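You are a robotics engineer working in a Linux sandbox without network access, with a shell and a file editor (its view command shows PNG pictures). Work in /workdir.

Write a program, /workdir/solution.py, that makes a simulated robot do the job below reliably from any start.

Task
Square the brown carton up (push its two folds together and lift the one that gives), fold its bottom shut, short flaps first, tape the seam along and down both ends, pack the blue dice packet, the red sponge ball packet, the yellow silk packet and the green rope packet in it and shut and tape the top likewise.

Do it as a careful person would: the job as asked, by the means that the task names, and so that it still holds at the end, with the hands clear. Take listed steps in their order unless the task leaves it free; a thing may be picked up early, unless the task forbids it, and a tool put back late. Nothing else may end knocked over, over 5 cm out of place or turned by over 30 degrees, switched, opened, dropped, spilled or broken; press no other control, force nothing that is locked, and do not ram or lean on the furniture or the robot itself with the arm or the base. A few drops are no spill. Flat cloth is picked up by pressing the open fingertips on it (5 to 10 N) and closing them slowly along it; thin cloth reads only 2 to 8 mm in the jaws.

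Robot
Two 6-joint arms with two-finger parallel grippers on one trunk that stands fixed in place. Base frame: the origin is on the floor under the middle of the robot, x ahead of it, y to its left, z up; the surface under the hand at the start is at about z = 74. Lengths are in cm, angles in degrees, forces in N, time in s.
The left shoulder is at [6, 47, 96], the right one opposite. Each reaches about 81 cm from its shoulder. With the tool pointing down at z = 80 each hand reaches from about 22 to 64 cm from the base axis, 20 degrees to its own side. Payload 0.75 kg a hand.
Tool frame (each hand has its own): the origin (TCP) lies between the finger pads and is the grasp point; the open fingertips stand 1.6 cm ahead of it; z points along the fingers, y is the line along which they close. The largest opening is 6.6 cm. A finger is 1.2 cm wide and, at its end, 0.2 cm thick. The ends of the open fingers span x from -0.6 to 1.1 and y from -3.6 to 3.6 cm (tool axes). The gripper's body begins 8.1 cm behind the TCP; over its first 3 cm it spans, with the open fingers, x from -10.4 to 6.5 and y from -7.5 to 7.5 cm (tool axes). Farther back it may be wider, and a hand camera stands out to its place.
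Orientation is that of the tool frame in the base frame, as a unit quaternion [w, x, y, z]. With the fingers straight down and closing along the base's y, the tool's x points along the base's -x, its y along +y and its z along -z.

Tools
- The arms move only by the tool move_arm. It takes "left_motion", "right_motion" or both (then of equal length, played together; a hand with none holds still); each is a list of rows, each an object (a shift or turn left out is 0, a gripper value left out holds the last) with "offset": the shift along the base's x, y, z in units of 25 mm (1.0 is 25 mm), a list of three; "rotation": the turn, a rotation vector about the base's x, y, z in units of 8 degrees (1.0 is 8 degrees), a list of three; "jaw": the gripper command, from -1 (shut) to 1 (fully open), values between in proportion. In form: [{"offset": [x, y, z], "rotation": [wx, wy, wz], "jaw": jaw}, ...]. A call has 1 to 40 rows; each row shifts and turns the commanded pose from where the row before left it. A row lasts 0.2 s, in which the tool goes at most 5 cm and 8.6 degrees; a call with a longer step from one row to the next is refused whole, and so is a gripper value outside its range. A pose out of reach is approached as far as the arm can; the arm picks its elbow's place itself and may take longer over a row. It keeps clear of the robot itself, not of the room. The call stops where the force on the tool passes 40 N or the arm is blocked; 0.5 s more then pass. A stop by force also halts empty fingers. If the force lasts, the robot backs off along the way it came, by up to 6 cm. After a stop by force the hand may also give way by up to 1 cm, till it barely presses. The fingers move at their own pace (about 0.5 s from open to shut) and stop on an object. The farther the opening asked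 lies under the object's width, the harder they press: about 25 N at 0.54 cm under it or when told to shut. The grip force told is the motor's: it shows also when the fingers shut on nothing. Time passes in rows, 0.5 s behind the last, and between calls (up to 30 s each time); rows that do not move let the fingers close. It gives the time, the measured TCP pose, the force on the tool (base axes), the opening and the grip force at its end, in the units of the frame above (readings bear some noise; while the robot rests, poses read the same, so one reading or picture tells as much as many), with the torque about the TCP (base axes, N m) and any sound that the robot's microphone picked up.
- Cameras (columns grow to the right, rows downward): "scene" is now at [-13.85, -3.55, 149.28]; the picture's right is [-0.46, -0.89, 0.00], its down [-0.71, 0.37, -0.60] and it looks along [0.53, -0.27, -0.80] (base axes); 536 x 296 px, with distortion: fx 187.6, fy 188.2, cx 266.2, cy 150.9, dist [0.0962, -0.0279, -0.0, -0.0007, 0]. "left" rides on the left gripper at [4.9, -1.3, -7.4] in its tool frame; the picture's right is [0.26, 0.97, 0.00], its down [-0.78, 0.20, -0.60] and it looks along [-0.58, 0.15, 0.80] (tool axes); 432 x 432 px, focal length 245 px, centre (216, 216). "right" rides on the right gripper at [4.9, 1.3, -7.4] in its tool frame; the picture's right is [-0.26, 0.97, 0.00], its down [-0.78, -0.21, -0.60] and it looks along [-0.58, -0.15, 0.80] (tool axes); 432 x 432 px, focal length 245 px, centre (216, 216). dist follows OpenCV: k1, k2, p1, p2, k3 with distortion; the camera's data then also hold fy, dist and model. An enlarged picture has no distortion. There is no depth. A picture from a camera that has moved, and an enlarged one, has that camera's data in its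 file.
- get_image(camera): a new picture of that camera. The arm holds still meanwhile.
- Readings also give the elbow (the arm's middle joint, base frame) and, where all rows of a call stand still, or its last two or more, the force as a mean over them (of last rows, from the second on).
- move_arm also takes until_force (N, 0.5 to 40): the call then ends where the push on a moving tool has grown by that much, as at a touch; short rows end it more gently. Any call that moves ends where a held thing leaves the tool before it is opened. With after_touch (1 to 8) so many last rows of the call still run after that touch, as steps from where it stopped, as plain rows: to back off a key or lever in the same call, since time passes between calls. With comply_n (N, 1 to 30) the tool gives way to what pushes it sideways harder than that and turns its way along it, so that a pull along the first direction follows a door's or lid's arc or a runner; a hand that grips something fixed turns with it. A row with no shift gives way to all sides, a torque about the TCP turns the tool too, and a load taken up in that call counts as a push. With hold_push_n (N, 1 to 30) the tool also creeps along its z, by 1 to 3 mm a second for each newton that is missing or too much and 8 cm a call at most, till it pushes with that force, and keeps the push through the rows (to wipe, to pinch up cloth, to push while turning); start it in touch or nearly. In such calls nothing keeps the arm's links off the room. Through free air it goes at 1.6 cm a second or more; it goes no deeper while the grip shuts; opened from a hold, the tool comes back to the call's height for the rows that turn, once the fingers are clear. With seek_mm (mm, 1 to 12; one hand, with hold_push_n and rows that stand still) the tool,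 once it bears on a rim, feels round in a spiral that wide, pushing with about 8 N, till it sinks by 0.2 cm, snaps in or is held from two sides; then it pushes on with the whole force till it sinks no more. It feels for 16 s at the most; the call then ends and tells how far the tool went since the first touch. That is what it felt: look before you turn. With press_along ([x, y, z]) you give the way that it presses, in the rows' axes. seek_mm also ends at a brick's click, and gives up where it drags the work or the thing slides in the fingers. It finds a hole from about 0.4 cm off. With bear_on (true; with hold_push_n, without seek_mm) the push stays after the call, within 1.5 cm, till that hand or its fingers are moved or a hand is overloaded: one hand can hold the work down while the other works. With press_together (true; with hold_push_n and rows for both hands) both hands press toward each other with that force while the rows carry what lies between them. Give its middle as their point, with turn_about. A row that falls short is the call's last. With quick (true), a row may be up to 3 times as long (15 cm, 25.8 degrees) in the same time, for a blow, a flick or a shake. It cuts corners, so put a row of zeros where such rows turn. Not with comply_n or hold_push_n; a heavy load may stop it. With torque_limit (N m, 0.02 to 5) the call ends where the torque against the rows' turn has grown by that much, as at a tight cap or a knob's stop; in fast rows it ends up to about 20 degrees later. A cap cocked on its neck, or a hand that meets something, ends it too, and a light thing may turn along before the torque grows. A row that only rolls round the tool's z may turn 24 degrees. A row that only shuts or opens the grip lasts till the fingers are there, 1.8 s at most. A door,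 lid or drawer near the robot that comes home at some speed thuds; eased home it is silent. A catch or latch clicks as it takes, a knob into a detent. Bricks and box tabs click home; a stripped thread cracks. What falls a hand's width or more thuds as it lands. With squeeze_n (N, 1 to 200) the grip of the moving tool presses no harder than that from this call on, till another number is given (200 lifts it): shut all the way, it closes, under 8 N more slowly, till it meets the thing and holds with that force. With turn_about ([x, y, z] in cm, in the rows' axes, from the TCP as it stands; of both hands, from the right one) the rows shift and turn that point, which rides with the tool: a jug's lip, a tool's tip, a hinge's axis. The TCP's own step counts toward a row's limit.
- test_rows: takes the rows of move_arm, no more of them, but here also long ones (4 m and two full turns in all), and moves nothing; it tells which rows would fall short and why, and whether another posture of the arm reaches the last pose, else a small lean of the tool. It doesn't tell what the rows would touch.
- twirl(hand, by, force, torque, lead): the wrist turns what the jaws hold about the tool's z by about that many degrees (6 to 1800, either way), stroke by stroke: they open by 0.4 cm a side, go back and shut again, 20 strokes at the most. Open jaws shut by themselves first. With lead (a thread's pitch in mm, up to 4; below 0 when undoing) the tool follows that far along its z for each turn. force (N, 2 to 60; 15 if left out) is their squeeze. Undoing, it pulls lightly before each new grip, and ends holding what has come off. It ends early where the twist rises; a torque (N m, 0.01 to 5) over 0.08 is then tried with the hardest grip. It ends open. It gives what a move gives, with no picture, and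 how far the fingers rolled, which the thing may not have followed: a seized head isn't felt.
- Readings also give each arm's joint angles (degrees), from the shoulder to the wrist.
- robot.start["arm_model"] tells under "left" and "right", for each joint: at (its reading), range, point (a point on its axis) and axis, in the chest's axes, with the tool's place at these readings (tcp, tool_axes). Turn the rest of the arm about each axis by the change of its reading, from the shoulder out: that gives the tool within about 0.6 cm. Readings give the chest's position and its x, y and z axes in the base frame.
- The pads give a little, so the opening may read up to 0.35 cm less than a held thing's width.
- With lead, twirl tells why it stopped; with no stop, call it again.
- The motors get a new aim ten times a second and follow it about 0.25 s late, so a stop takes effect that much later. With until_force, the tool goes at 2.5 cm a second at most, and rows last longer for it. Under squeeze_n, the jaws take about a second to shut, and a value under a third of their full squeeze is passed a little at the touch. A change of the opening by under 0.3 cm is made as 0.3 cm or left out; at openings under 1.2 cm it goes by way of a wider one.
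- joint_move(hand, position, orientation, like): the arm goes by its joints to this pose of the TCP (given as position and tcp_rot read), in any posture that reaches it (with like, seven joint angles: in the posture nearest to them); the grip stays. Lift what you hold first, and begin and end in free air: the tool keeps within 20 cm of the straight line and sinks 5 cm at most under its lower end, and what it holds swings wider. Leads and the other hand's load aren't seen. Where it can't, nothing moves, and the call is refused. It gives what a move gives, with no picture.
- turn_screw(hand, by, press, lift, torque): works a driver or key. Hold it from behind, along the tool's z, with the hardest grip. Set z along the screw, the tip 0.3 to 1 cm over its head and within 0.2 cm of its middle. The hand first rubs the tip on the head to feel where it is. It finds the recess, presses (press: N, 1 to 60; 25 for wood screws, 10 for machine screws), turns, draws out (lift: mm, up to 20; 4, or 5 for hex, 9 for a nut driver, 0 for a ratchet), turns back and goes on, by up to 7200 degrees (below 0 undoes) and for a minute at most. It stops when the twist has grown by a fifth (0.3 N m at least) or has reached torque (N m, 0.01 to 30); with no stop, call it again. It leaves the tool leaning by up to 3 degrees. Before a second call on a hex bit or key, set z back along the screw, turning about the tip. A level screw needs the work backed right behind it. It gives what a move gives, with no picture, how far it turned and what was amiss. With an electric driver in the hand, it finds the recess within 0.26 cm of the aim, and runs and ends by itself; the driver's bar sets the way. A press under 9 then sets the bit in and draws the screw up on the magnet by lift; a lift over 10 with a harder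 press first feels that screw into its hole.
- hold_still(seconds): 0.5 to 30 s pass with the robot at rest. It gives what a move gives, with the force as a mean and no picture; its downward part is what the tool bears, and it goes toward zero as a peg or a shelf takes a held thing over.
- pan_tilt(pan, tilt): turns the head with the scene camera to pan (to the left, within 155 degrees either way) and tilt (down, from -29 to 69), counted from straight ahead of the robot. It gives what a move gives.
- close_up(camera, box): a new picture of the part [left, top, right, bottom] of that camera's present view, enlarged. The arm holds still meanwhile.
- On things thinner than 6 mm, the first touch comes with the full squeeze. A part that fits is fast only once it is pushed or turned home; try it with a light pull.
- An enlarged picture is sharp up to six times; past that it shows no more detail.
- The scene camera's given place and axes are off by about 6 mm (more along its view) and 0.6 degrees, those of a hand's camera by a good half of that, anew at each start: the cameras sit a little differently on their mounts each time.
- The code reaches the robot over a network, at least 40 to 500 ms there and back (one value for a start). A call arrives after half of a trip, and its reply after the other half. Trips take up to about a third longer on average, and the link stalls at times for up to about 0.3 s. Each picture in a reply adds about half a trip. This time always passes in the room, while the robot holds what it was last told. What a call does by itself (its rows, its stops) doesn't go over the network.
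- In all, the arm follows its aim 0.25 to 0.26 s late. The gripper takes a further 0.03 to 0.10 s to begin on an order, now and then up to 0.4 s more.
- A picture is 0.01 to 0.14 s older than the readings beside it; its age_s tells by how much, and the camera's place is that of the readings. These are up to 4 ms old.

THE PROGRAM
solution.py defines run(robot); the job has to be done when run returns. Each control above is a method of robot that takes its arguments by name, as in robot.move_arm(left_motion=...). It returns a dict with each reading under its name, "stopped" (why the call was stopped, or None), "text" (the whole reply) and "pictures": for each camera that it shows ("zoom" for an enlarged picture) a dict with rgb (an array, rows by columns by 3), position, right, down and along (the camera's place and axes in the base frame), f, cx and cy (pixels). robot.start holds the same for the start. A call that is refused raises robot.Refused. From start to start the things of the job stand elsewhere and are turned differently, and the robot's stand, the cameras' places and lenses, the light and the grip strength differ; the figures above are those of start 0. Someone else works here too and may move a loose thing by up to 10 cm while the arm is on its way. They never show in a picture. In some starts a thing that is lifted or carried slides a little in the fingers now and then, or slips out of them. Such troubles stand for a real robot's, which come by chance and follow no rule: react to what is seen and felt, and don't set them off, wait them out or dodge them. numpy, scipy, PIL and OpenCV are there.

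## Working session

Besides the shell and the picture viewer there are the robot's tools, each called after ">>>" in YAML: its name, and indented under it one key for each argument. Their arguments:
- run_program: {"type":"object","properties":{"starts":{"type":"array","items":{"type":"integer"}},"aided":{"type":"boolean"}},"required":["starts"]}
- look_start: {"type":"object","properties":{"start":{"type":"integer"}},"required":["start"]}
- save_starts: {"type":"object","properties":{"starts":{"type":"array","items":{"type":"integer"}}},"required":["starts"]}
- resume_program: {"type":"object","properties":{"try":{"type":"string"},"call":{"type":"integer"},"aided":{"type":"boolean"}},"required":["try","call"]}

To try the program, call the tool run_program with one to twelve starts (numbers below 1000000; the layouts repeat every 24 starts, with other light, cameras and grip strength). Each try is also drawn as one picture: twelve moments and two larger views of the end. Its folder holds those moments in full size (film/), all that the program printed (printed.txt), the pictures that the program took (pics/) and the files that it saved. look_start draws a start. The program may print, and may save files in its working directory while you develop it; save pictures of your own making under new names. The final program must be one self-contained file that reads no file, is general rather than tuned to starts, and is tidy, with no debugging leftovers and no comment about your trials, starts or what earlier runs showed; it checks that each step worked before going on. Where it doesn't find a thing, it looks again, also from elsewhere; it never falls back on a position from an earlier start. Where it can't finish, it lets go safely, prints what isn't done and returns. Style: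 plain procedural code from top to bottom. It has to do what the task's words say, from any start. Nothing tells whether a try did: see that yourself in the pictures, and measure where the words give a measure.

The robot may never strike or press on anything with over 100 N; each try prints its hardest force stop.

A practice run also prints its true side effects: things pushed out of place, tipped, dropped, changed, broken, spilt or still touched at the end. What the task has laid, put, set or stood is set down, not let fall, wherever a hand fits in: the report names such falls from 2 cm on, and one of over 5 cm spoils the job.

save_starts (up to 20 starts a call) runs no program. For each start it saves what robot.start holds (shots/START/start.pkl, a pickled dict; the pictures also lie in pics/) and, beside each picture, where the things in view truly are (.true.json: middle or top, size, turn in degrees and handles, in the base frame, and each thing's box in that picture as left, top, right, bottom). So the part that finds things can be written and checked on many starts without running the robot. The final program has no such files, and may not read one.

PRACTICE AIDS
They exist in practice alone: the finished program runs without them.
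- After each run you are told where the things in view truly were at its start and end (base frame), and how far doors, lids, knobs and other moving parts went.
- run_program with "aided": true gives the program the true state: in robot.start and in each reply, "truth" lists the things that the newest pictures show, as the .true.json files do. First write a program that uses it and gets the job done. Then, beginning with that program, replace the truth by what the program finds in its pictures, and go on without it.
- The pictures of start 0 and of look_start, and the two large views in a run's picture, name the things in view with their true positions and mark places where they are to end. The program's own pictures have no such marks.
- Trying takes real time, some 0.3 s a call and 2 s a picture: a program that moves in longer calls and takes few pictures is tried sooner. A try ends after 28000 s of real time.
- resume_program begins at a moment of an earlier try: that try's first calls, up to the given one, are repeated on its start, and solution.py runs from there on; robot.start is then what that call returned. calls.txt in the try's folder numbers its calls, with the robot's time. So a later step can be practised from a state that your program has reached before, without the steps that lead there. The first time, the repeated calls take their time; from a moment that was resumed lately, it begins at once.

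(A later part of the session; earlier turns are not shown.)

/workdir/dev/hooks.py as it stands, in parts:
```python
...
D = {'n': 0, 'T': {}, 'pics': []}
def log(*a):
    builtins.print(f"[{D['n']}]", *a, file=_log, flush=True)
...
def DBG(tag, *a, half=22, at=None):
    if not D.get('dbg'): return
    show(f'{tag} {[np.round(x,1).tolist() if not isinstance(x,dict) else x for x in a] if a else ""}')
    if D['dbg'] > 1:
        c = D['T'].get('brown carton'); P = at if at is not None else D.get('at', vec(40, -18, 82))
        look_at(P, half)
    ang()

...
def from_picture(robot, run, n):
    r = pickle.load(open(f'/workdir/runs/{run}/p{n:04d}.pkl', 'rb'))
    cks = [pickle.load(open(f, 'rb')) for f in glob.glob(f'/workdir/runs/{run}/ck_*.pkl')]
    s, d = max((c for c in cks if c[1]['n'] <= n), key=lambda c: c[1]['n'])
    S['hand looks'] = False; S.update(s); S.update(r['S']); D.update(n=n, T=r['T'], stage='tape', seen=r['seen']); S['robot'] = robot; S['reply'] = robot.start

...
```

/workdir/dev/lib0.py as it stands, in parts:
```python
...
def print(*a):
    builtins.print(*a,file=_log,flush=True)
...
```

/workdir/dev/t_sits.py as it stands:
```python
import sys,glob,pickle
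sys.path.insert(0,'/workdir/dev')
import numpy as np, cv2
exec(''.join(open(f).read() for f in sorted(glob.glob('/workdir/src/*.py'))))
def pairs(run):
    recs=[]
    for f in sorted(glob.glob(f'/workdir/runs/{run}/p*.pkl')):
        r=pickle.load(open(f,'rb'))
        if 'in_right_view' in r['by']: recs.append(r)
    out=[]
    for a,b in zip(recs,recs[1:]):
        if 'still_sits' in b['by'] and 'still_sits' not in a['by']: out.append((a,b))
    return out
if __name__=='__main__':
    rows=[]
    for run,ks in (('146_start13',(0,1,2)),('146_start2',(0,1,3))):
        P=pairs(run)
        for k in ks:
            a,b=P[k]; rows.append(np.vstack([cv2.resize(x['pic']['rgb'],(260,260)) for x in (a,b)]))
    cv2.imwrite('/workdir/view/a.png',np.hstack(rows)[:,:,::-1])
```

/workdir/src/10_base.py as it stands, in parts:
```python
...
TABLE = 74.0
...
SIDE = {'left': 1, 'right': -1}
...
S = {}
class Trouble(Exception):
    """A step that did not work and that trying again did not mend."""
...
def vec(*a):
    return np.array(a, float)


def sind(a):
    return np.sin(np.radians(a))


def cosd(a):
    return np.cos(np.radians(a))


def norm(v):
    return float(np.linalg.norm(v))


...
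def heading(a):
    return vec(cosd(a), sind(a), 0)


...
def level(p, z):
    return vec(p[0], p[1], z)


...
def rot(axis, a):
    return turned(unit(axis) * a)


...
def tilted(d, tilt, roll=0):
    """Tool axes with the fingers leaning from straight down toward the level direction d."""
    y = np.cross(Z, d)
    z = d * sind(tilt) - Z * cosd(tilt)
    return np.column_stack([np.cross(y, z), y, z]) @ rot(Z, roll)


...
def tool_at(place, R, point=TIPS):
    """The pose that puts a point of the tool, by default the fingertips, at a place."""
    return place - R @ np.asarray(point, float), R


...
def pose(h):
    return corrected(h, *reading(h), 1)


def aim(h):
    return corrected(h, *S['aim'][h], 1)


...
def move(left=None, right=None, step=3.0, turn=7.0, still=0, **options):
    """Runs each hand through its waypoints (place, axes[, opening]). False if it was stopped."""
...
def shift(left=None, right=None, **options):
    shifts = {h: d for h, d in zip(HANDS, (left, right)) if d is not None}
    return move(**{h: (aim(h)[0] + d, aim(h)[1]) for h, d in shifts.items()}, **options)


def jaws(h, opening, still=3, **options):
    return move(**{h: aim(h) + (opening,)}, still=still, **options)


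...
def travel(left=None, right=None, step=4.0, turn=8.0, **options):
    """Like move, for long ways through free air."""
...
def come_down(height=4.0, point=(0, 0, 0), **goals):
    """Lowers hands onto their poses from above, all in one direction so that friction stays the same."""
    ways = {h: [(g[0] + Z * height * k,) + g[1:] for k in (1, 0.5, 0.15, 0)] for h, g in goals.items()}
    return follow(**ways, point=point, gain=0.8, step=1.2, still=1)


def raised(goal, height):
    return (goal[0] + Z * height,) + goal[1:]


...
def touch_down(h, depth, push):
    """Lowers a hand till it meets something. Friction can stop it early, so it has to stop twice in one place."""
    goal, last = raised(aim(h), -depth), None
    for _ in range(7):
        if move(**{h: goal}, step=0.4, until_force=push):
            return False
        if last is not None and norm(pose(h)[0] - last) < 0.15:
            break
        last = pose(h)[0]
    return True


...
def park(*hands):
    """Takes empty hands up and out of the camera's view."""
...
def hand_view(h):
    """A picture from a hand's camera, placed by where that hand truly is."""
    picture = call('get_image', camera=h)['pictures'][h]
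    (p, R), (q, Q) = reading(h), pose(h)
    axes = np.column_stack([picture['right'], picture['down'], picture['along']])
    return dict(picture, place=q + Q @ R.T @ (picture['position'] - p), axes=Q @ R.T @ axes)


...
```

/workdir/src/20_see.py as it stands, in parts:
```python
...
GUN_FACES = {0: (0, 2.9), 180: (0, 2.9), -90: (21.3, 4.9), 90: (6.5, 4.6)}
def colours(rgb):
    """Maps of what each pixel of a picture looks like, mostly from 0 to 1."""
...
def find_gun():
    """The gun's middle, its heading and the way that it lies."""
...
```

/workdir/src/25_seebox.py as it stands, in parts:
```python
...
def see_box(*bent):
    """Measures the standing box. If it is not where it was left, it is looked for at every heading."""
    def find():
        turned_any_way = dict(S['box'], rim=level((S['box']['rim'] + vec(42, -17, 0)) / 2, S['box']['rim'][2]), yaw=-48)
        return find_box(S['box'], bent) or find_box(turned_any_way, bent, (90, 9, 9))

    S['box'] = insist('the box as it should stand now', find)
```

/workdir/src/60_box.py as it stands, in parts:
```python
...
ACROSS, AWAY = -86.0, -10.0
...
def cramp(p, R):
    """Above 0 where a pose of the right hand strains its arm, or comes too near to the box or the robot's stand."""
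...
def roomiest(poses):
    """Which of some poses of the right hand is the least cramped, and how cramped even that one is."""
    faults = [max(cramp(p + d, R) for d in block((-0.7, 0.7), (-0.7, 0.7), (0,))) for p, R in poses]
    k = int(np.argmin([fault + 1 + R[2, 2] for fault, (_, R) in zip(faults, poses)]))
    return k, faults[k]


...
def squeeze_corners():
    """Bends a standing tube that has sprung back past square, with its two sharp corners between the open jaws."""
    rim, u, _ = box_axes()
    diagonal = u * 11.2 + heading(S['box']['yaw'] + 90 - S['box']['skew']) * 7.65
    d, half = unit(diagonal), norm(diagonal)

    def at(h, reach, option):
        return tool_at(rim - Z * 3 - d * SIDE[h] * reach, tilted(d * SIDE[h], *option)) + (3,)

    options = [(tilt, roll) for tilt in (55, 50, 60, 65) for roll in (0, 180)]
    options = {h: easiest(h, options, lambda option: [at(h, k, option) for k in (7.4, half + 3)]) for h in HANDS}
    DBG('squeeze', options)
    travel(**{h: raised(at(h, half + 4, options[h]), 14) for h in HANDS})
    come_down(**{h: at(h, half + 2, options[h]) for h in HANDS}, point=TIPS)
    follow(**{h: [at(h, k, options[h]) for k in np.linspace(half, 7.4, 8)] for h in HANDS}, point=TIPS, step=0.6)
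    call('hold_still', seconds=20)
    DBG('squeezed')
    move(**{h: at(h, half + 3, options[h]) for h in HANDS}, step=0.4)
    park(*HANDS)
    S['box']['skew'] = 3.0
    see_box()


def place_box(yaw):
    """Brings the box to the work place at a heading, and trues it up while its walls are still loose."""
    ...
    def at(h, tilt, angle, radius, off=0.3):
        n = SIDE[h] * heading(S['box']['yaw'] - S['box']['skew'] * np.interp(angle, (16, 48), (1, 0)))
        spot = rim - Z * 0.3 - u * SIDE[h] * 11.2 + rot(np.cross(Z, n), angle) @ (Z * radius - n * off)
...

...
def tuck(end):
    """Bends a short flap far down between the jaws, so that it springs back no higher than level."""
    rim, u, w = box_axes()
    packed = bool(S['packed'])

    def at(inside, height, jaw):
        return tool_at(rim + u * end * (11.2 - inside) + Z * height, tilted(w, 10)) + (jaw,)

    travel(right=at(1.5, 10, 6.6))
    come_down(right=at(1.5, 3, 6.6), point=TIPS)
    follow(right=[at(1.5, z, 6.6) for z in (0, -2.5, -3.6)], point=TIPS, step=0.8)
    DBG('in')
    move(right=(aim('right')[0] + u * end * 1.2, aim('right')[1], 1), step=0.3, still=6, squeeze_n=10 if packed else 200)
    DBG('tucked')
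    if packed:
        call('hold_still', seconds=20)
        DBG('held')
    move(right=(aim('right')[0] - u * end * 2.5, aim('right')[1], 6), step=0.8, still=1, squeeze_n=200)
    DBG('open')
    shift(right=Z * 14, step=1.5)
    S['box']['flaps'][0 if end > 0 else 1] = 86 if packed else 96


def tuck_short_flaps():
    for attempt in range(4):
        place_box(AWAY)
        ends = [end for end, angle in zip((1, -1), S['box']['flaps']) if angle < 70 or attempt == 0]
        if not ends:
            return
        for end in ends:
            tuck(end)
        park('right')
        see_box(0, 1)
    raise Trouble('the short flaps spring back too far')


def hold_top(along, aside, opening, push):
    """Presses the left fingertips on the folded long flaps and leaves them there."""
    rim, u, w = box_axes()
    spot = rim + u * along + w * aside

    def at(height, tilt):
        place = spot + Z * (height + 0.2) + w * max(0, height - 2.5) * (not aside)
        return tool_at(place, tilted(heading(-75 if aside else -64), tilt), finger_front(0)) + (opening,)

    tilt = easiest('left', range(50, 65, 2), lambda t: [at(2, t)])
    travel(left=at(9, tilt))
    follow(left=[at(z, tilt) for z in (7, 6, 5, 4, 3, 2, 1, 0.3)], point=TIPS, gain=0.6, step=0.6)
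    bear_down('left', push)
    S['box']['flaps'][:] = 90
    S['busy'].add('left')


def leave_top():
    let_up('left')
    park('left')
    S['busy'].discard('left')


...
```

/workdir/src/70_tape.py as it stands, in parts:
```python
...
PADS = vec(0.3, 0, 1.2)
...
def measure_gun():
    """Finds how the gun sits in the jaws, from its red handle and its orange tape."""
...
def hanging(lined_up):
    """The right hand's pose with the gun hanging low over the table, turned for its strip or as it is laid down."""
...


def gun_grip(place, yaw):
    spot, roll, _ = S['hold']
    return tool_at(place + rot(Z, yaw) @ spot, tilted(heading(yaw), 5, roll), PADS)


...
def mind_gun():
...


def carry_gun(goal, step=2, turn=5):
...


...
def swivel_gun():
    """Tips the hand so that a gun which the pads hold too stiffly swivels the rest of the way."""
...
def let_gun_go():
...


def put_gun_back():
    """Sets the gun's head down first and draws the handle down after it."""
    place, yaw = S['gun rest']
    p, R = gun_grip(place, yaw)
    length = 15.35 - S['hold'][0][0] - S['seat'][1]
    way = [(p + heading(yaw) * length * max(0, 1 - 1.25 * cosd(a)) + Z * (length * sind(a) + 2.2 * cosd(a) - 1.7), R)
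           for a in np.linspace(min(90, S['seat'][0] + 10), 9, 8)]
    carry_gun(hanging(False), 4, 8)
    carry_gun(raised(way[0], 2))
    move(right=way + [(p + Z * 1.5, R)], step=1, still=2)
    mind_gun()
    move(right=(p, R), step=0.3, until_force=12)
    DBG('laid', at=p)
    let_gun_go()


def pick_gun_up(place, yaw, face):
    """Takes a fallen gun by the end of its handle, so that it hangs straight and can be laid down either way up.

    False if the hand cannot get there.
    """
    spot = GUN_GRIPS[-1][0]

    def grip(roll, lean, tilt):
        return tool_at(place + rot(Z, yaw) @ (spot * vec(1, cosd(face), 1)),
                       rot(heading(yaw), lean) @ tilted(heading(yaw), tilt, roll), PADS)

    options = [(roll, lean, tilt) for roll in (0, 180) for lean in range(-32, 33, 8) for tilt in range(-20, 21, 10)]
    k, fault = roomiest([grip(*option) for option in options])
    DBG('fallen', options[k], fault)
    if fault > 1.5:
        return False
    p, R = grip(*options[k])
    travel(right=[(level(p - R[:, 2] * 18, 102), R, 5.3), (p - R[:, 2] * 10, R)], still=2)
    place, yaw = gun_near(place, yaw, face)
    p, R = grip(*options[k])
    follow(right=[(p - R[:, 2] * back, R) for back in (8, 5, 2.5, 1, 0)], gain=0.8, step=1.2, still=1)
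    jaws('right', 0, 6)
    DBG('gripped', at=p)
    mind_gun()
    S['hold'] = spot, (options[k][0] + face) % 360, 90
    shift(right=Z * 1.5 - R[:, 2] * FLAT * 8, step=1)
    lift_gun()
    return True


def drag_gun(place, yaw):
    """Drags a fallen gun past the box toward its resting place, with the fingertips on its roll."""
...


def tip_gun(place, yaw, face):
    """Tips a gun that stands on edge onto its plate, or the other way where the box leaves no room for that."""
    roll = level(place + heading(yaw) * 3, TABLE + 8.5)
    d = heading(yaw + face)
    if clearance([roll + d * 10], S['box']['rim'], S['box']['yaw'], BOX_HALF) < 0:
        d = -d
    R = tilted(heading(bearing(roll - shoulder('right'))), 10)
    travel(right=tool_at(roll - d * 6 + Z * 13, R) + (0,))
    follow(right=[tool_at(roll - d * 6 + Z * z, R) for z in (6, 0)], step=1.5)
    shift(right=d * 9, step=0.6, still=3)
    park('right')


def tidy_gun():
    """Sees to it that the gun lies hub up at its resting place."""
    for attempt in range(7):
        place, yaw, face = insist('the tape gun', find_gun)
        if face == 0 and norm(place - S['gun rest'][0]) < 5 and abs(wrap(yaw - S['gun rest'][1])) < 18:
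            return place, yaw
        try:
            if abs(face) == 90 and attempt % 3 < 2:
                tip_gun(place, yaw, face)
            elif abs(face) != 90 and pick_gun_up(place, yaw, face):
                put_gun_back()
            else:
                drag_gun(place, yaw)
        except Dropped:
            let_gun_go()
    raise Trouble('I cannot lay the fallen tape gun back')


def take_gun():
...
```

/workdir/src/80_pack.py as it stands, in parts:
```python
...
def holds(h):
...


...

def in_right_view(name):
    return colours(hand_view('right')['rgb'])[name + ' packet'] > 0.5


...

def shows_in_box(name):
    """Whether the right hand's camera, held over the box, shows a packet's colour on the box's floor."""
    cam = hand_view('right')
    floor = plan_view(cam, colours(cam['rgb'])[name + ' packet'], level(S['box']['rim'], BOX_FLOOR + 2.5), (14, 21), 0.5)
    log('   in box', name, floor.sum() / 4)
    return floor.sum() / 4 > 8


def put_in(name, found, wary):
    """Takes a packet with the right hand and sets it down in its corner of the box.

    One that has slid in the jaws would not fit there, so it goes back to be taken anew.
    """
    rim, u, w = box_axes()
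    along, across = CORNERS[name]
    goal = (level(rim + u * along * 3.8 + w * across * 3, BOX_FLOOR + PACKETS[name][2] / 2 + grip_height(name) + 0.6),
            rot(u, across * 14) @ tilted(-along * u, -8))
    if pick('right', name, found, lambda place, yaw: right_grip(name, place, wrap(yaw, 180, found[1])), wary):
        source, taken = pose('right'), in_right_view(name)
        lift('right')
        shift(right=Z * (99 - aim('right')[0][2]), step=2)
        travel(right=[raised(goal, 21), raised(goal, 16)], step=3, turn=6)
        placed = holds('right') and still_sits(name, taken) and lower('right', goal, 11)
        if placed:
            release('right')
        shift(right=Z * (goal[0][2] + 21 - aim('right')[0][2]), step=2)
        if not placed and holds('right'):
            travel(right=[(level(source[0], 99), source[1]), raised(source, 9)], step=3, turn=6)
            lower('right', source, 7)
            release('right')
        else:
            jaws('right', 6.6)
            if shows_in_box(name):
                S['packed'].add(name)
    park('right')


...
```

View /workdir/view/a.png

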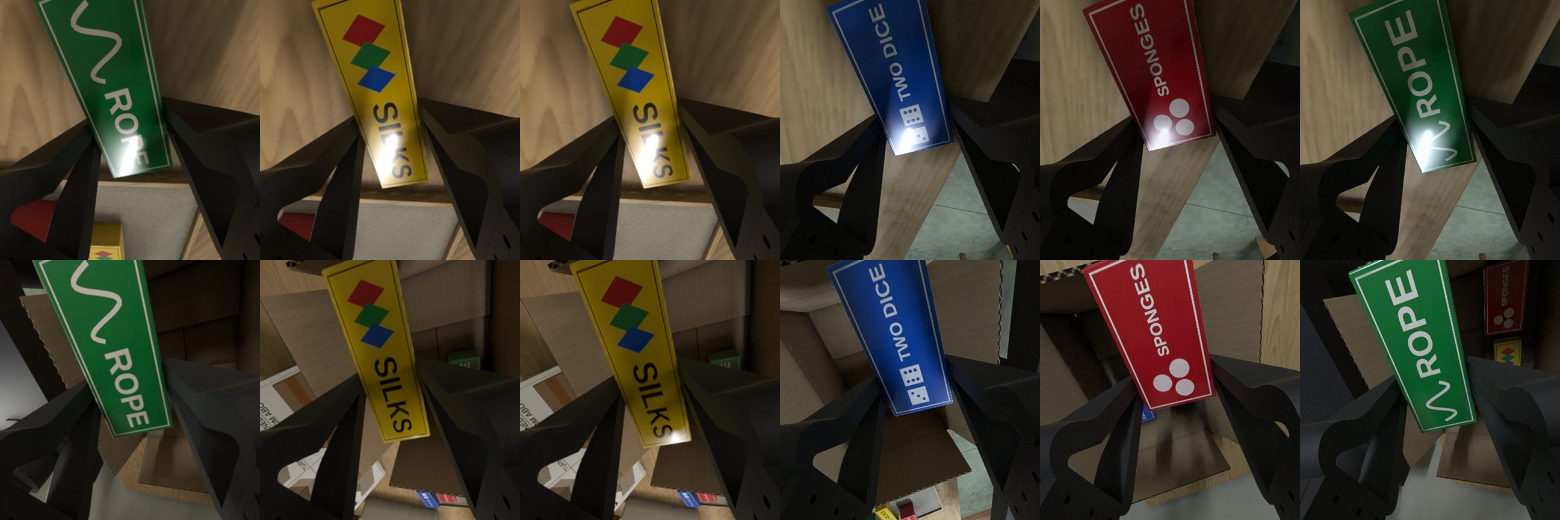

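```bash
cd /workdir && cat > dev/t_sits2.py <<'E'
exec(open('/workdir/dev/t_sits.py').read().split("if __name__")[0])
def pr(rgb):
    light=colours(rgb)['light']
    return cv2.GaussianBlur(light,(0,0),2)-cv2.GaussianBlur(light,(0,0),8)
for d in sorted(glob.glob('/workdir/runs/146*')):
    o=[]
    for a,b in pairs(d.split('/')[-1]):
        A,B=pr(a['pic']['rgb']),pr(b['pic']['rgb'])
        fit=cv2.matchTemplate(B[0:250,80:290],A[60:190,140:230],cv2.TM_CCOEFF_NORMED)
        y,x=np.unravel_index(fit.argmax(),fit.shape)
        o.append(f'{fit.max():.2f}@{x-60},{y-60}')
    print(d[-7:],*o[:7])
E
python3 dev/t_sits2.py; sed -n '/ck pack/,$p' runs/146_start11/log.txt | cut -c1-140 | sed -n '50,100p' | grep -v " box "
```

```text
start11 0.96@0,0 0.68@0,0 0.74@0,0 0.76@0,0 0.75@0,0 0.74@0,0 0.73@0,0
start12 0.93@0,0 0.94@0,0 0.96@0,0 0.97@0,0
start13 0.99@0,0 0.66@1,-7 0.95@0,0 0.94@0,0 0.96@0,0 0.95@0,0 0.86@0,-4
start15 0.93@0,-6 0.96@-1,-5 0.97@1,-1 0.93@1,-7
start17 0.90@0,-7 0.89@0,0 0.90@0,0 0.88@0,0 0.86@0,0 0.87@0,0 0.89@0,0
_start2 0.74@0,0 0.69@0,0 0.90@0,0 0.94@0,0
start20 0.98@0,0 1.00@0,0 0.81@2,-4 0.96@-1,-4
start21 0.97@0,0 0.97@0,0 0.97@0,0 0.92@0,-6
start22 0.98@0,0 0.99@0,0 0.95@0,0 0.98@0,0
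start23 0.98@0,0 0.98@0,0 0.95@0,0 0.99@0,0
_start5 0.96@0,0 0.98@0,0 0.95@0,0 0.99@0,0
_start8 0.98@0,0 0.99@0,0 0.98@0,0 0.99@0,0
[826]   MOVED yellow silk packet [40.9 -1.7 75.2] [43.6, -1.2, 75.2] hand 9 ['pick', 'follow', 'move', 'call']
[828] right sees yellow NOT FOUND
[837] yellow [44.2 -1.2 75.2] 124 err [0.6 0. ] 1
[849] yellow [37.4 -3.4 75.2] 123 err [0.5 0.1] 0
[852] right sees yellow [37.5 -3.4 75.2] 122 err [0.6 0.1] -1
[856] right sees yellow [37.5 -3.4 75.2] 121 err [0.6 0.1] -2
[866]    sits yellow 64.69530952957035 22017 25631
[873]    lowered [0.  0.1 0.1]
[879] yellow [37.4 -3.4 75.2] 123 err [ 0.5 -0. ] 0
[882] right sees yellow [37.6 -3.4 75.2] 122 err [ 0.7 -0. ] -1
[886] right sees yellow [37.5 -3.2 75.2] 123 err [0.6 0.2] 0
[896]    sits yellow 64.45977172466914 21754 25219
[903]    lowered [-0.   0.1  0.2]
[909] yellow [37.3 -3.4 75.2] 123 err [ 0.5 -0. ] 0
[912] right sees yellow [37.3 -3.4 75.2] 124 err [ 0.5 -0. ] 1
[916] right sees yellow [37.3 -3.2 75.2] 123 err [0.5 0.2] 0
[926]    sits yellow 63.70513603365221 22692 25565
[933]    lowered [0.  0.  0.1]
[939] yellow [37.2 -3.6 75.2] 124 err [ 0.6 -0. ] 0
[942] right sees yellow [37.2 -3.6 75.2] 124 err [0.6 0. ] 0
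[946] right sees yellow [37.1 -3.3 75.2] 122 err [0.5 0.3] -2
[956]    sits yellow 63.23180379746836 23383 26135
[963]    lowered [0.  0.1 0.2]
[969] yellow [37.2 -3.6 75.2] 124 err [ 0.7 -0.1] 0
[972] right sees yellow [37.2 -3.6 75.2] 124 err [ 0.7 -0.1] 0
[976] right sees yellow [37.2 -3.5 75.2] 122 err [0.7 0. ] -2
[986]    sits yellow 62.4594386645703 22823 25741
[993]    lowered [0.1 0.2 0.3]
[997] TROUBLE I cannot get the yellow packet into the box
```

```bash
cd /workdir && python3 - <<'E'
p='src/80_pack.py'; s=open(p).read()
a=s.index('def in_right_view'); b=s.index('def shows_in_box')
s=s[:a]+'''def print_in_hand():
    """The right hand's picture without its light and shade, which leaves the print on a held packet."""
    light = colours(hand_view('right')['rgb'])['light']
    return cv2.GaussianBlur(light, (0, 0), 2) - cv2.GaussianBlur(light, (0, 0), 8)


def still_sits(taken):
    """Whether a held packet's print lies within about 7 mm of where it was when it was taken."""
    fit = cv2.matchTemplate(print_in_hand()[:250, 80:290], taken[60:190, 140:230], cv2.TM_CCOEFF_NORMED)
    off = vec(*np.unravel_index(fit.argmax(), fit.shape)) - 60
    DBG_LOG('sits', fit.max(), off)
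    return fit.max() > 0.4 and norm(off) < 22


'''+s[b:]
s=s.replace("pose('right'), in_right_view(name)","pose('right'), print_in_hand()").replace("holds('right') and still_sits(name, taken) and lower","holds('right') and (not wary or still_sits(taken)) and lower")
s=s.replace("DBG_LOG('sits', fit.max(), off)","log('   sits', round(float(fit.max()), 2), off)")
open(p,'w').write(s)
E
sed -n '/ck tape2/,$p' runs/146_start12/log.txt | cut -c1-170; sed -n '/ck short2/,/\[95[0-3]\]/p' runs/146_start23/log.txt | cut -c1-170
```

```text
[1034] #### ck tape2 t=1867.4
[1035] box [ 41.5 -16.3  84.3] -13 fit 0.42 err [-1.1 -0. ] 0 skew 0/-1 [90 90 89 88] [93 92 90 90]
[1037]      score 0.69 0
[1037] gun [ 53.4 -57.   76.9] 6 err [-1.3  0.3] -1
[1041] gun near [ 54.3 -57.2  76.9] 6 err [-0.4  0.1] -1
[1053] seat [ 4.5  0.6  0.4 -0.7] 50 true tilt 52 est 53.1
[1057] seat [ 3.8  0.6  0.3 -1. ] 101 true tilt 90 est 89.8
[1066]   >> heard: snap, rip
[1068]   >> heard: snap, rip
[1071]   >> heard: snap, rip
[1076] wall 1 -6:0.0 -6:0.3 -6:0.5 -6:0.6R -6:0.7RS -6:0.7 -6:0.8RS -6:0.8 -6:0.9 -5:0.9RS -4:0.9R -3:0.9 -2:0.9 -2:0.9R -1:0.9 push 4.3
[1081] seat [ 5.2  0.1  0.2 -0.2] 83 true tilt 92 est 88.8
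[1105] seat [ 5.1 -0.   0.2  0.3] 74 true tilt 91 est 89.7
[1116]   >> heard: snap
[1132] box [ 41.6 -16.4  84.3] -13 fit 0.73 err [-1.1  0.1] 0 skew -0/-1 [90 90 89 88] [90 90 89 90]
[1133]    taped [23 23 23 23 23 22 23 23 23 23 23 22 22 22 23]
[1133] is_taped (1, True) True
[1137]   >> right row 3 (row 3: joint 6 at its end ; short by 1.9 cm and 0.0 degrees)
[1138]    taped [12 12 14 14 14 14 13 14 13 14 14 13 14 14 14 15 14 14 13 13 14 14 14 15 15]
[1138] is_taped (1, False) True
[1139]    taped [ 0  0  0  0  0  0  0  0  0  0  0  0  0  0  2  7 12 18 22 23 23 23 23 23 23]
[1139] is_taped (-1, False) False
[1150] box [ 41.7 -16.6  84.3] -14 fit 0.66 err [-1.  -0.1] -1 skew 0/-1 [90 90 90 89] [90 90 90 90]
[1152]      score 0.68 0
[1152] gun [ 52.8 -56.7  76.9] 6 err [-1.3  0.3] -1
[1156] gun near [ 53.3 -56.9  76.9] 6 err [-0.8  0.1] -1
[1167] seat [60.9 -0.3  0.2  1.8] 85 true tilt 60 est 62.3
[1170] seat [75.2 -0.5  0.5  1.2] 77 true tilt 76 est 77.7
[1174] seat [73.8 -0.8  0.4  0.5] 56 true tilt 88 est 87.5
[1192] wall -1 -6:0.0 -6:-0.1 -6:-0.1 -6:0.1 -6:0.3 -6:0.6 -6:0.5 -6:1.0 -5:0.8 -4:0.8 -3:0.8 -2:0.7R -2:0.9 -1:0.3R push 4.1
[1194]   >> heard: snap
[1198]   STOP row 4 (right hand):  at 40 N  call move
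[1200]   MOVED red tape gun [ 64.9 -54.   88.2] [54.5, -60.6, 78.9] hand 10 ['let_gun_go', 'jaws', 'move', 'call']
[1208] box [ 41.6 -16.4  84.3] -13 fit 0.73 err [-1.1  0.1] 0 skew 0/-1 [90 90 89 88] [90 90 90 90]
[1209]    taped [24 24 24 24 24 24 23 23 23 23 22 21 18 14 12 12 15 19 22 23 24 23 23 22 22]
[1209] is_taped (-1, False) False
[1220] box [ 41.6 -16.6  84.3] -14 fit 0.65 err [-1.1 -0.1] -1 skew -1/-1 [90 90 89 89] [90 90 90 90]
[1222]      score 0.39 -90
[1222] gun !! FACE -90 [ 53.9 -60.2  76.9] 36 err [-0.6  0.4] 2
[1230]      score 0.44 -90
[1230] gun !! FACE -90 [ 55.9 -64.1  76.9] 18 err [-1.3  0.4] -1
[1238]      score 0.38 -90
[1238] gun !! FACE -90 [ 57.6 -69.   76.9] 365 err [-0.9 -0.1] 0
[1251]      score 0.47 -90
[1251] gun !! FACE -90 [ 50.5 -59.3  76.9] 10 err [-1.   0.2] -1
[1259]      score 0.46 -90
[1259] gun !! FACE -90 [ 51.3 -64.3  76.9] 358 err [-0.9  0.1] -1
[1267]      score 0.41 90
[1267] gun !! FACE 90 [ 50.5 -71.2  76.9] 336 err [-1.2 -1.8] -6
[1280]      score 0.58 -90
[1280] gun !! FACE -90 [ 50.6 -55.1  76.9] 343 err [-0.8 -0.2] -1
[1286] TROUBLE I cannot lay the fallen tape gun back
[779] #### ck short2 t=1422.0
[799] box [ 41.2 -16.3  84.3] -87 fit 1.04 err [ 0.1 -0. ] 1 skew 1/0 [  1  -1 -35 -23] [  0  -1 -26 -22]
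[820] box [ 41.  -16.4  84.3] -87 fit 1.01 err [ 0.1 -0.1] 0 skew 1/1 [ 55  57 -36 -23] [ 55  57 -26 -22]
[820] #### ck tuck2 t=1490.2
[840] box [ 40.9 -15.8  84.3] -11 fit 0.98 err [0.1 0.2] 0 skew 1/1 [ 56  56 -27 -23] [ 55  56 -27 -22]
[852]   STOP row 4 (right hand): the held thing left the tool; the commanded pose is now the call move
[853]   MOVED blue dice packet [ 45.1 -20.7  76.1] [41.7, -20.2, 76.1] hand 25 ['tuck', 'travel', 'move', 'call']
[853]   MOVED red sponge ball packet [ 35.1 -11.5  76.6] [31.8, -10.8, 76.6] hand 20 ['tuck', 'travel', 'move', 'call']
[853]   MOVED yellow silk packet [ 45.2 -14.2  75.9] [41.8, -13.7, 75.9] hand 24 ['tuck', 'travel', 'move', 'call']
[853]   MOVED green rope packet [ 34.7 -18.8  76.4] [31.3, -18.2, 76.4] hand 20 ['tuck', 'travel', 'move', 'call']
[860]   MOVED blue dice packet [ 41.7 -20.2  76.1] [40.6, -19.9, 76.1] hand 13 ['tuck', 'follow', 'move', 'call']
[860]   MOVED red sponge ball packet [ 31.8 -10.8  76.6] [30.7, -10.7, 76.6] hand 7 ['tuck', 'follow', 'move', 'call']
[860]   MOVED yellow silk packet [ 41.8 -13.7  75.9] [40.7, -13.4, 75.9] hand 12 ['tuck', 'follow', 'move', 'call']
[860]   MOVED green rope packet [ 31.3 -18.2  76.4] [30.3, -18.0, 76.4] hand 7 ['tuck', 'follow', 'move', 'call']
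[863]   MOVED blue dice packet [ 39.6 -19.8  76.1] [37.9, -19.3, 76.1] hand 11 ['tuck_short_flaps', 'tuck', 'move', 'call']
[863]   MOVED red sponge ball packet [ 29.6 -10.6  76.6] [27.7, -10.3, 76.6] hand 7 ['tuck_short_flaps', 'tuck', 'move', 'call']
[863]   MOVED yellow silk packet [ 39.6 -13.2  75.9] [37.8, -12.8, 75.9] hand 10 ['tuck_short_flaps', 'tuck', 'move', 'call']
[863]   MOVED green rope packet [ 29.2 -17.9  76.4] [27.4, -17.6, 76.4] hand 7 ['tuck_short_flaps', 'tuck', 'move', 'call']
[867] box [ 32.5 -15.   84.3] -10 fit 1.05 err [0.  0.1] 0 skew 1/1 [ 71  68 -25 -22] [ 72  75 -25 -22]
[868] box [ 32.4 -15.   84.3] -9 fit 1.00 err [0.  0.1] 1 skew 0/0 [ 70  67 -25 -22] [ 72  75 -25 -22]
[888] box [ 40.9 -16.4  84.3] -9 fit 1.10 err [0.1 0. ] 0 skew 0/0 [ 71  67 -27 -22] [ 72  75 -27 -22]
[899]   MOVED blue dice packet [ 44.4 -20.5  76.1] [45.4, -20.7, 76.1] hand 15 ['tuck_short_flaps', 'tuck', 'move', 'call']
[899]   MOVED yellow silk packet [ 44.1 -13.9  75.9] [45.1, -14.1, 75.9] hand 14 ['tuck_short_flaps', 'tuck', 'move', 'call']
[903] box [ 40.1 -16.6  84.3] -8 fit 1.14 err [-0.  0.] 0 skew 1/1 [ 71  75 -27 -22] [ 73  81 -27 -22]
[903] #### ck long2 t=1691.8
[933]   STOP row 2 (left hand): the arm was blocked; the commanded pose is now the measured  call move
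[950] box [43.  -9.2 84.3] -25 fit 0.26 err [ 0.7 -0.1] -0 skew 6/-0 [90 90 92 88] [ 74  80 -16  -1] TILT 83
```

```bash
cd /workdir && sed -n '1192,1201p' runs/146_start12/calls.txt | cut -c1-200; cat dev/pp.py; python3 dev/pp.py 146_start12:1174 146_start12:1208 146_start12:1209 146_start12:1222 146_start12:1230 146_start12:1267
```

```text
1192 2155.0 s move_arm
1193 2157.2 s move_arm
1194 2160.5 s move_arm
1195 2165.9 s move_arm
1196 2168.9 s move_arm
1197 2171.4 s move_arm
1198 2173.3 s move_arm
1199 2174.8 s move_arm
1200 2176.3 s move_arm
1201 2177.5 s move_arm
import sys
exec(open('/workdir/dev/off.py').read())
ims=[]
for a in sys.argv[1:]:
    d,n=a.split(':'); r=pickle.load(open(glob.glob(f'/workdir/runs/{d}/p{int(n):04d}.pkl')[0],'rb')); cam=use(r); im=cam['rgb'].copy()
    if r['cam']=='right' and 'is_taped' in r['by']:
        rim,u,w=box_axes()
        for k in (4.8,-4.8): line(im,cam,[rim+u*11.4-Z*1+w*k,rim+u*11.4-Z*(6 if upright() else 4.7)+w*k])
    text(im,a); ims.append(im)
tile(ims,2 if len(ims)<5 else 3,scale=1 if len(ims)<5 else 0.8)
```

View /workdir/view/a.png

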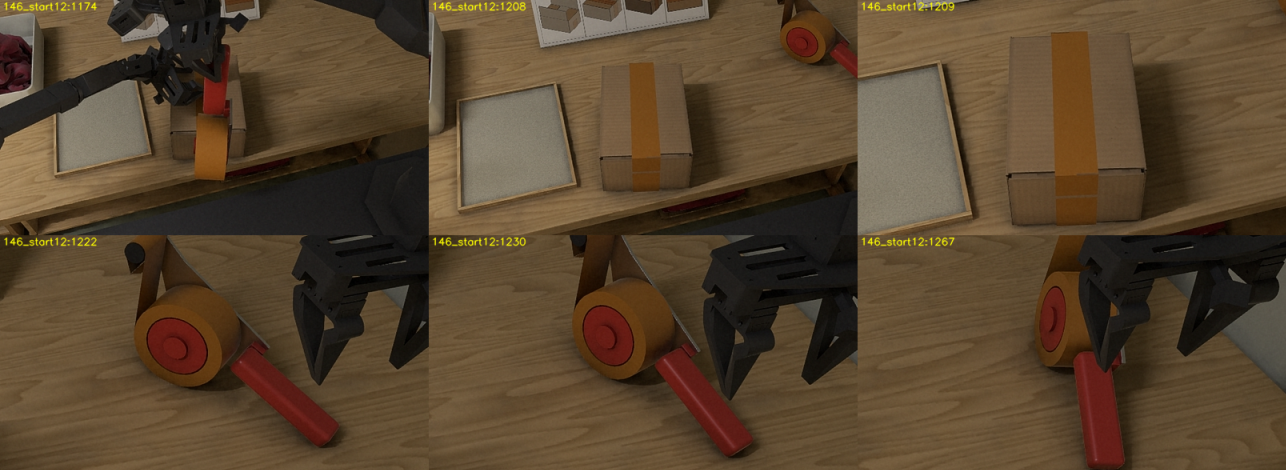

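```bash
cd /workdir && ls runs/146_start23/ | head -5; ls runs/146_start23/p09*.pkl | tr '\n' ' '; python3 dev/pp.py 146_start23:903 146_start23:950; sed -n '903,950p' runs/146_start23/calls.txt | awk '{printf "%s:%s ",$1,$2}'; grep -h -B1 "ck long2" runs/14[16]*/log.txt | grep box | cut -c1-130
```

```text
calls.txt
ck_flare.pkl
ck_flip.pkl
ck_long.pkl
ck_long2.pkl
runs/146_start23/p0903.pkl runs/146_start23/p0950.pkl runs/146_start23/p0951.pkl runs/146_start23/p0952.pkl runs/146_start23/p0953.pkl runs/146_start23/p0958.pkl runs/146_start23/p0959.pkl 903:1692.0 904:1699.3 905:1700.9 906:1702.4 907:1703.7 908:1704.8 909:1706.7 910:1707.6 911:1708.8 912:1710.3 913:1711.4 914:1712.7 915:1713.8 916:1714.9 917:1716.0 918:1717.1 919:1718.2 920:1719.2 921:1720.3 922:1721.4 923:1722.5 924:1723.6 925:1724.7 926:1725.8 927:1726.7 928:1728.2 929:1729.8 930:1731.1 931:1732.2 932:1733.3 933:1734.7 934:1736.4 935:1737.5 936:1739.4 937:1741.2 938:1742.5 939:1743.8 940:1745.2 941:1746.5 942:1747.8 943:1748.9 944:1750.0 945:1754.9 946:1756.6 947:1758.1 948:1759.4 949:1763.1 950:1763.3 [818] box [ 40.4 -16.2  84.3] -12 fit 1.11 err [-0.   0.3] -0 skew -1/-1 [ 87  77 -29 -22] [ 89  81 -29 -21]
[863] box [ 42.8 -16.1  84.3] -12 fit 1.07 err [-0.6 -0.1] -1 skew 0/0 [ 87  75 -25 -20] [ 89  81 -25 -20]
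[911] box [ 40.1 -16.3  84.3] -11 fit 1.10 err [0.4 0. ] -1 skew -0/-0 [ 86  77 -28 -21] [ 89  81 -28 -21]
[1013] box [ 39.2 -16.2  84.3] -11 fit 1.03 err [-0.5  0.1] -0 skew -1/-1 [ 87  76 -25 -19] [ 89  81 -25 -20]
[1055] box [ 40.6 -16.4  84.3] -11 fit 1.04 err [-0.  0.] -1 skew -0/-0 [ 87  77 -28 -23] [ 89  81 -28 -22]
[845] box [ 40.2 -16.6  84.3] -11 fit 1.08 err [-0.1  0. ] -0 skew -1/-1 [ 86  78 -27 -23] [ 89  81 -27 -22]
[897] box [ 40.7 -16.8  84.3] -9 fit 1.07 err [0.4 0.6] 1 skew 0/0 [ 85  77 -32 -24] [ 89  81 -32 -24]
[975] box [ 40.  -16.6  84.3] -10 fit 1.10 err [-1.2 -0. ] -1 skew 2/2 [ 87  77 -26 -23] [ 89  81 -26 -23]
[905] box [ 40.7 -16.5  84.3] -12 fit 1.07 err [0.  0.3] 0 skew 1/1 [ 87  76 -29 -20] [ 89  81 -29 -20]
[881] box [ 40.9 -15.9  84.3] -12 fit 1.02 err [0.1 0.4] 0 skew 0/0 [ 87  77 -25 -23] [ 89  81 -25 -22]
[940] box [ 40.9 -16.6  84.3] -11 fit 1.07 err [-0.1  0.2] -0 skew -1/-1 [ 86  75 -26 -23] [ 89  81 -26 -22]
[851] box [ 40.8 -16.6  84.3] -9 fit 1.03 err [0.2 0.2] 1 skew -0/-0 [ 87  77 -32 -24] [ 89  81 -32 -24]
[855] box [ 39.8 -15.9  84.3] -11 fit 1.07 err [-0.8  0.4] 1 skew 0/0 [ 87  76 -25 -21] [ 89  81 -25 -23]
[903] box [ 40.1 -16.6  84.3] -8 fit 1.14 err [-0.  0.] 0 skew 1/1 [ 71  75 -27 -22] [ 73  81 -27 -22]
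[1004] box [ 40.8 -16.1  84.3] -12 fit 1.03 err [0.2 0.1] -1 skew 2/2 [ 87  75 -27 -22] [ 89  81 -27 -22]
[886] box [ 40.6 -16.3  84.3] -12 fit 1.08 err [0.3 0.2] 0 skew -0/-0 [ 86  77 -29 -25] [ 89  81 -29 -24]
```

View /workdir/view/a.png

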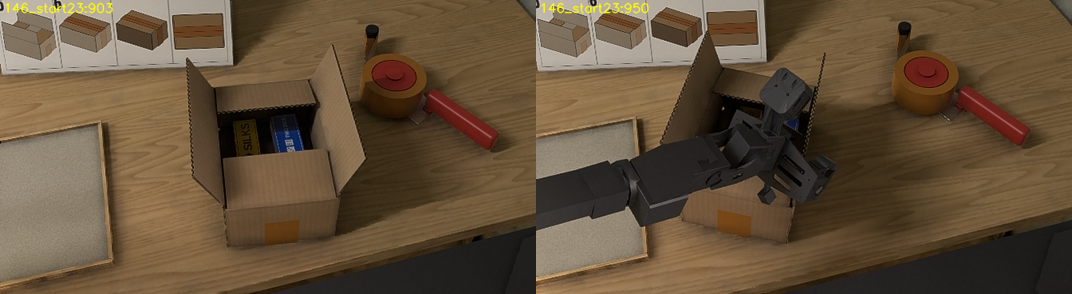

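```bash
cd /workdir && python3 - <<'E'
p='src/70_tape.py'; s=open(p).read()
s=s.replace('''def gun_grip(place, yaw):
    spot, roll, _ = S['hold']
    return tool_at(place + rot(Z, yaw) @ spot, tilted(heading(yaw), 5, roll), PADS)
''','''def gun_grip(place, yaw, tilt=5.0):
    spot, roll, _ = S['hold']
    return tool_at(place + rot(Z, yaw) @ spot, tilted(heading(yaw), tilt, roll), PADS)
''')
a=s.index('def put_gun_back'); b=s.index('def pick_gun_up')
s=s[:a]+'''def put_gun_back():
    """Sets the gun's head down first and draws the handle down after it. The hand tilts at first, for reach."""
    place, yaw = S['gun rest']
    length = 15.35 - S['hold'][0][0] - S['seat'][1]
    way = [gun_grip(place + heading(yaw) * length * max(0, 1 - 1.25 * cosd(a)) + Z * (length * sind(a) + 2.2 * cosd(a) - 1.7),
                    yaw, max(5, (a - 20) / 2.4)) for a in np.linspace(min(90, S['seat'][0] + 10), 9, 8)]
    goal = gun_grip(place, yaw)
    carry_gun(hanging(False), 4, 8)
    for _ in range(3):
        carry_gun(raised(way[0], 2))
        if move(right=way + [raised(goal, 1.5)], step=1, still=2):
            break
    mind_gun()
    move(right=goal, step=0.3, until_force=12)
    DBG('laid', at=goal[0])
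    let_gun_go()


'''+s[b:]
a=s.index('def tip_gun'); b=s.index('def tidy_gun')
s=s[:a]+'''def tip_gun(place, yaw, face):
    """Rolls a gun that stands on edge over by its handle, onto its plate if there is room. False if there is none."""
    pitch, height = GUN_FACES[face]
    along = heading(yaw)
    spot = level(place, TABLE + height) + rot(Z, yaw) @ rot(vec(0, -1, 0), pitch) @ rot(vec(1, 0, 0), face) @ vec(-9, -1.8, 0)

    def grip(turn, sense, roll):
        B = rot(along, turn * sense)
        foot = level(spot, TABLE) - np.cross(Z, along) * 2.5 * sense
        return tool_at(foot + B @ (spot - foot), B @ tilted(along, 5, roll), PADS)

    for sense in (-np.sign(face), np.sign(face)):
        k, fault = roomiest([grip(48, sense, roll) for roll in (0, 180)])
        if fault < 1.5 and cramp(*grip(0, sense, 180 * k)) < 1.5:
            DBG('tip', sense, k, fault, at=spot)
            travel(right=raised(grip(0, sense, 180 * k), 15) + (6.6,))
            come_down(6, right=grip(0, sense, 180 * k))
            jaws('right', 0, 5)
            move(right=[grip(turn, sense, 180 * k) for turn in (16, 32, 48)], step=0.6, turn=4, still=2)
            DBG('tipped', at=spot)
            jaws('right', 6.6, 5)
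            shift(right=-aim('right')[1][:, 2] * 5, step=1)
            park('right')
            return True
    return False


'''+s[b:]
s=s.replace('''            if abs(face) == 90 and attempt % 3 < 2:
                tip_gun(place, yaw, face)
            elif abs(face) != 90 and pick_gun_up(place, yaw, face):
                put_gun_back()
            else:
                drag_gun(place, yaw)
''','''            if abs(face) != 90 and pick_gun_up(place, yaw, face):
                put_gun_back()
            elif abs(face) != 90 or not tip_gun(place, yaw, face):
                drag_gun(place, yaw)
''').replace("for attempt in range(7):\n        place, yaw, face","for _ in range(7):\n        place, yaw, face")
open(p,'w').write(s)
E
grep -n "GUN_FACES" -A14 src/20_see.py | sed -n '16,90p'; cat dev/f4.py; cat mk.sh
```

```text
--
141:    pitch, height = GUN_FACES[face]
142-    R = rot(vec(0, -1, 0), pitch) @ rot(vec(1, 0, 0), face)
143-    handle, hub, roll, tape, plate = (solid @ R.T + Z * (TABLE + height - GUN_HEIGHT)
144-                                      for solid in (GUN_HANDLE, GUN_HUB, GUN_ROLL, GUN_TAPE, GUN_PLATE))
145-    if face == 0:
146-        return [('red', 0.7, [handle, hub]), ('orange', 0.3, [roll]), ('grey', -0.3, [hub])]
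147-    if face == 180:
148-        return [('red', 0.45, [handle]), ('orange', 0.3, [roll]), ('grey', 0.35, [plate])]
149-    return [('red', 0.5, [handle]), ('orange', 0.5, [roll, tape])]
150-
151-
152-def packet_model(name):
153-    return [(name + ' packet', 1, [block(*[(-v / 2, v / 2) for v in PACKETS[name]])])]
154-
155-
--
168:        return max((match(cam, gun_model(face), *search) + (face,) for face in GUN_FACES), key=lambda fit: fit[2])
169-
170-    middle = vec(48, -41, GUN_HEIGHT)
171-    place, yaw, _, _ = best(look_at(middle, 34), middle, (26, 37), range(0, 360, 10), 0.4)
172-    cam = look_at(place, 15)
173-    place, yaw, _, face = best(cam, place, 6, yaw + np.arange(-28, 29, 4), 0.2)
174-    place, yaw, score = match(cam, gun_model(face), place, 1.5, yaw + np.arange(-4, 4.1), 0.12)
175-    log('     score', round(score, 2), face)
176-    return (place, yaw, face) if score > (0.24 if face else 0.35) else None
177-
178-
179-def gun_near(place, yaw, face):
180-    """The gun as the right hand's camera sees it from above its handle, if that is about where it was expected."""
181-    cam = hand_view('right')
182-    model = [('red', 1, [GUN_HANDLE @ rot(vec(1, 0, 0), face)])]

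def s_cal(): calibrate()
def s_survey(): survey()
def s_room(): make_room()
def s_square(): square_up()
def s_stand(): D['at']=level(work_place(ACROSS),86); stand_up()
def s_short(): D['at']=S['box']['rim']; fold_short_flaps()
def s_tuck(): D['at']=S['box']['rim']; tuck_short_flaps()
def s_long(): D['at']=S['box']['rim']; fold_long_flaps()
def s_tape(): D['at']=S['box']['rim']; tape_seam()
def s_flip(): D['at']=level(S['box']['rim'],87); turn_over()
def s_flare(): spread_long_flaps()
def s_pack(): pack(); tr('packet')
s_short2,s_tuck2,s_long2,s_tape2=s_short,s_tuck,s_long,s_tape
def s_home(): slide_gun(*S['gun home'])
STEPS=['cal','survey','room','square','stand','short','tuck','long','tape','flip','flare','pack','short2','tuck2','long2','tape2','home']
#!/bin/bash
cd /workdir; cat src/*.py dev/hooks.py "$@" > solution.py; (cd /tmp && python3 -c "exec(open('/workdir/solution.py').read())") && echo built
```

```bash
cd /workdir && grep -h -B1 "ck long t" runs/14[16]*/log.txt | grep box | sed 's/.*skew [^ ]* //' | tr -s ' ' | awk '{printf "%s | ", $0}' | cut -c1-900; echo; sed -n '/ck tuck2/,/ck long2/p' runs/146_start22/log.txt | grep -v "red sp\|yellow\|green" | cut -c1-140;  sed -n '/ck flip/,/ck flare/p' runs/146_start23/log.txt | cut -c1-140; grep -c "held thing" runs/146*/log.txt | tr '\n' ' '
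```

```text
[92 90 0 -3] [94 94 0 -1] | [94 94 0 0] [92 95 0 -1] | [89 90 0 -2] [91 93 0 -1] | [94 87 0 -1] [95 92 0 -1] | [ 95 88 0 -10] [ 94 91 -2 -11] | [91 88 0 -3] [92 93 0 -1] | [94 86 -1 -2] [96 92 0 -1] | [91 86 0 -4] [94 91 0 -1] | [90 91 0 -2] [93 96 1 -1] | [95 92 0 -2] [98 98 0 -1] | [95 93 -1 -2] [96 97 0 -1] | [96 85 -1 1] [95 91 0 0] | [98 93 0 -1] [97 96 0 -1] | [93 91 -1 -1] [92 93 0 -1] | [90 91 -1 -1] [91 96 0 -1] | [93 91 0 -2] [94 94 0 -1] | [95 91 -1 -1] [96 97 -1 -1] | [91 91 0 -2] [94 95 0 -1] | [89 88 -2 -1] [90 93 0 -1] | [93 88 0 -2] [92 93 0 -1] | [95 91 2 -3] [96 96 1 -1] | [94 91 0 -3] [95 92 0 -1] | 

[808] #### ck tuck2 t=1433.9
[828] box [ 41.2 -15.7  84.3] -13 fit 0.96 err [-0.7  0.4] 1 skew 1/1 [ 54  56 -26 -21] [ 55  56 -26 -22]
[839]   MOVED blue dice packet [ 46.4 -21.2  76.1] [45.3, -21.2, 76.1] hand 6 ['tuck_short_flaps', 'tuck', 'move', 'call']
[855] box [ 39.8 -15.9  84.3] -11 fit 1.07 err [-0.8  0.4] 1 skew 0/0 [ 87  76 -25 -21] [ 89  81 -25 -23]
[855] #### ck long2 t=1552.5
[472] #### ck flip t=915.4
[501]   STOP row 2 (right hand):  at 41 N  call move
[510] box [ 39.7 -16.3  84.3] -5 fit 0.97 err [0.3 0. ] -0 skew 0/0 [-2  0  0 -1] [0 0 0 1]
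[510] #### ck flare t=982.2
runs/146_start11/log.txt:0 runs/146_start12/log.txt:2 runs/146_start13/log.txt:1 runs/146_start15/log.txt:2 runs/146_start17/log.txt:1 runs/146_start2/log.txt:0 runs/146_start20/log.txt:0 runs/146_start21/log.txt:0 runs/146_start22/log.txt:2 runs/146_start23/log.txt:3 runs/146_start5/log.txt:1 runs/146_start8/log.txt:1 
```

```bash
cd /workdir && python3 - <<'E'
p='src/60_box.py'; s=open(p).read()
a=s.index('def tuck_short_flaps'); b=s.index('def hold_top')
s=s[:a]+'''def tuck_short_flaps():
    """A short flap that stands up would block the long ones. The near one looks higher than it is."""
    for _ in range(7):
        place_box(AWAY)
        ends = [end for end, angle, least in zip((1, -1), S['box']['flaps'], (80, 73)) if angle < least]
        if not ends:
            return
        for end in ends[:1] if S['packed'] else ends:
            tuck(end)
        park('right')
        see_box(0, 1)
    if min(S['box']['flaps'][:2]) < 68:
        raise Trouble('the short flaps spring back too far')
    place_box(AWAY)


'''+s[b:]
s=s.replace('''    move(right=(aim('right')[0] - u * end * 2.5, aim('right')[1], 6), step=0.8, still=1, squeeze_n=200)
''','''    move(right=(aim('right')[0] - u * end * 2.5, aim('right')[1], 6), step=0.6, still=2, squeeze_n=200)
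''')
s=s.replace('''    def at(h, reach, option):
        return tool_at(rim - Z * 3 - d * SIDE[h] * reach, tilted(d * SIDE[h], *option)) + (3,)
''','''    def at(h, reach, option):
        return tool_at(rim - Z * 3 - d * SIDE[h] * reach, tilted(d * SIDE[h], *option)) + (3 if reach > 10.5 else 2,)
''').replace("for k in (7.4, half + 3)]","for k in (8.4, half + 3)]").replace("np.linspace(half, 7.4, 8)","np.linspace(half, 8.4, 7)")
s=s.replace('''    S['box']['skew'] = 3.0
    see_box()''','''    S['box'].update(skew=-3.0, yaw=S['box']['yaw'] - 10)
    see_box()''')
open(p,'w').write(s)
E
sed -n '/def find_box/,$p' src/25_seebox.py
cat > dev/x1.py <<'E'
def run(robot):
    from_picture(robot,'146_start12',1222); D['dbg']=2; D['stage']='tape2'
    try: log(tidy_gun())
    except Trouble as e: log('TROUBLE',e)
    D['dbg']=0
    leave_top()
    S['end']=-1; take_gun(); carry_gun(hanging(True)); swivel_gun(); put_gun_back(); find_gun()
    S['end']=1; take_gun(); carry_gun(hanging(True)); measure_gun(); put_gun_back(); find_gun()
E
./mk.sh dev/x1.py
```

```text
def find_box(box, bent=(), turns=(15, 9, 9)):
    """The box as the scene camera shows it, if it is in about the given state; else None."""
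    for turn in turns:
        cam = look_at(level(box['rim'], box['rim'][2] - 3), 22)
        found, fit = fit_box(cam, box, 10 if turn > 9 else 3, turn, bent)
        if norm(found['rim'] - box['rim']) < 5 and abs(found['yaw'] - box['yaw']) < turn - 2:
            break
        box = dict(box, rim=found['rim'], yaw=found['yaw'])
    least = 0.22 if S['busy'] else 0.33 if min(box['flaps'][2:]) > 75 else 0.5
    return dict(found, fit=fit) if fit > least else None


def likeliest_box(*states):
    """The box in the first of some states if that fits plainly, or else in the one that fits best."""
    found = []
    for state in states:
        found += filter(None, [find_box(state)])
        if found and found[0]['fit'] > 0.7:
            break
    return max(found, key=lambda box: box['fit'], default=None)


def see_box(*bent):
    """Measures the standing box. If it is not where it was left, it is looked for at every heading."""
    def find():
        turned_any_way = dict(S['box'], rim=level((S['box']['rim'] + vec(42, -17, 0)) / 2, S['box']['rim'][2]), yaw=-48)
        return find_box(S['box'], bent) or find_box(turned_any_way, bent, (90, 9, 9))

    S['box'] = insist('the box as it should stand now', find)
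built
```

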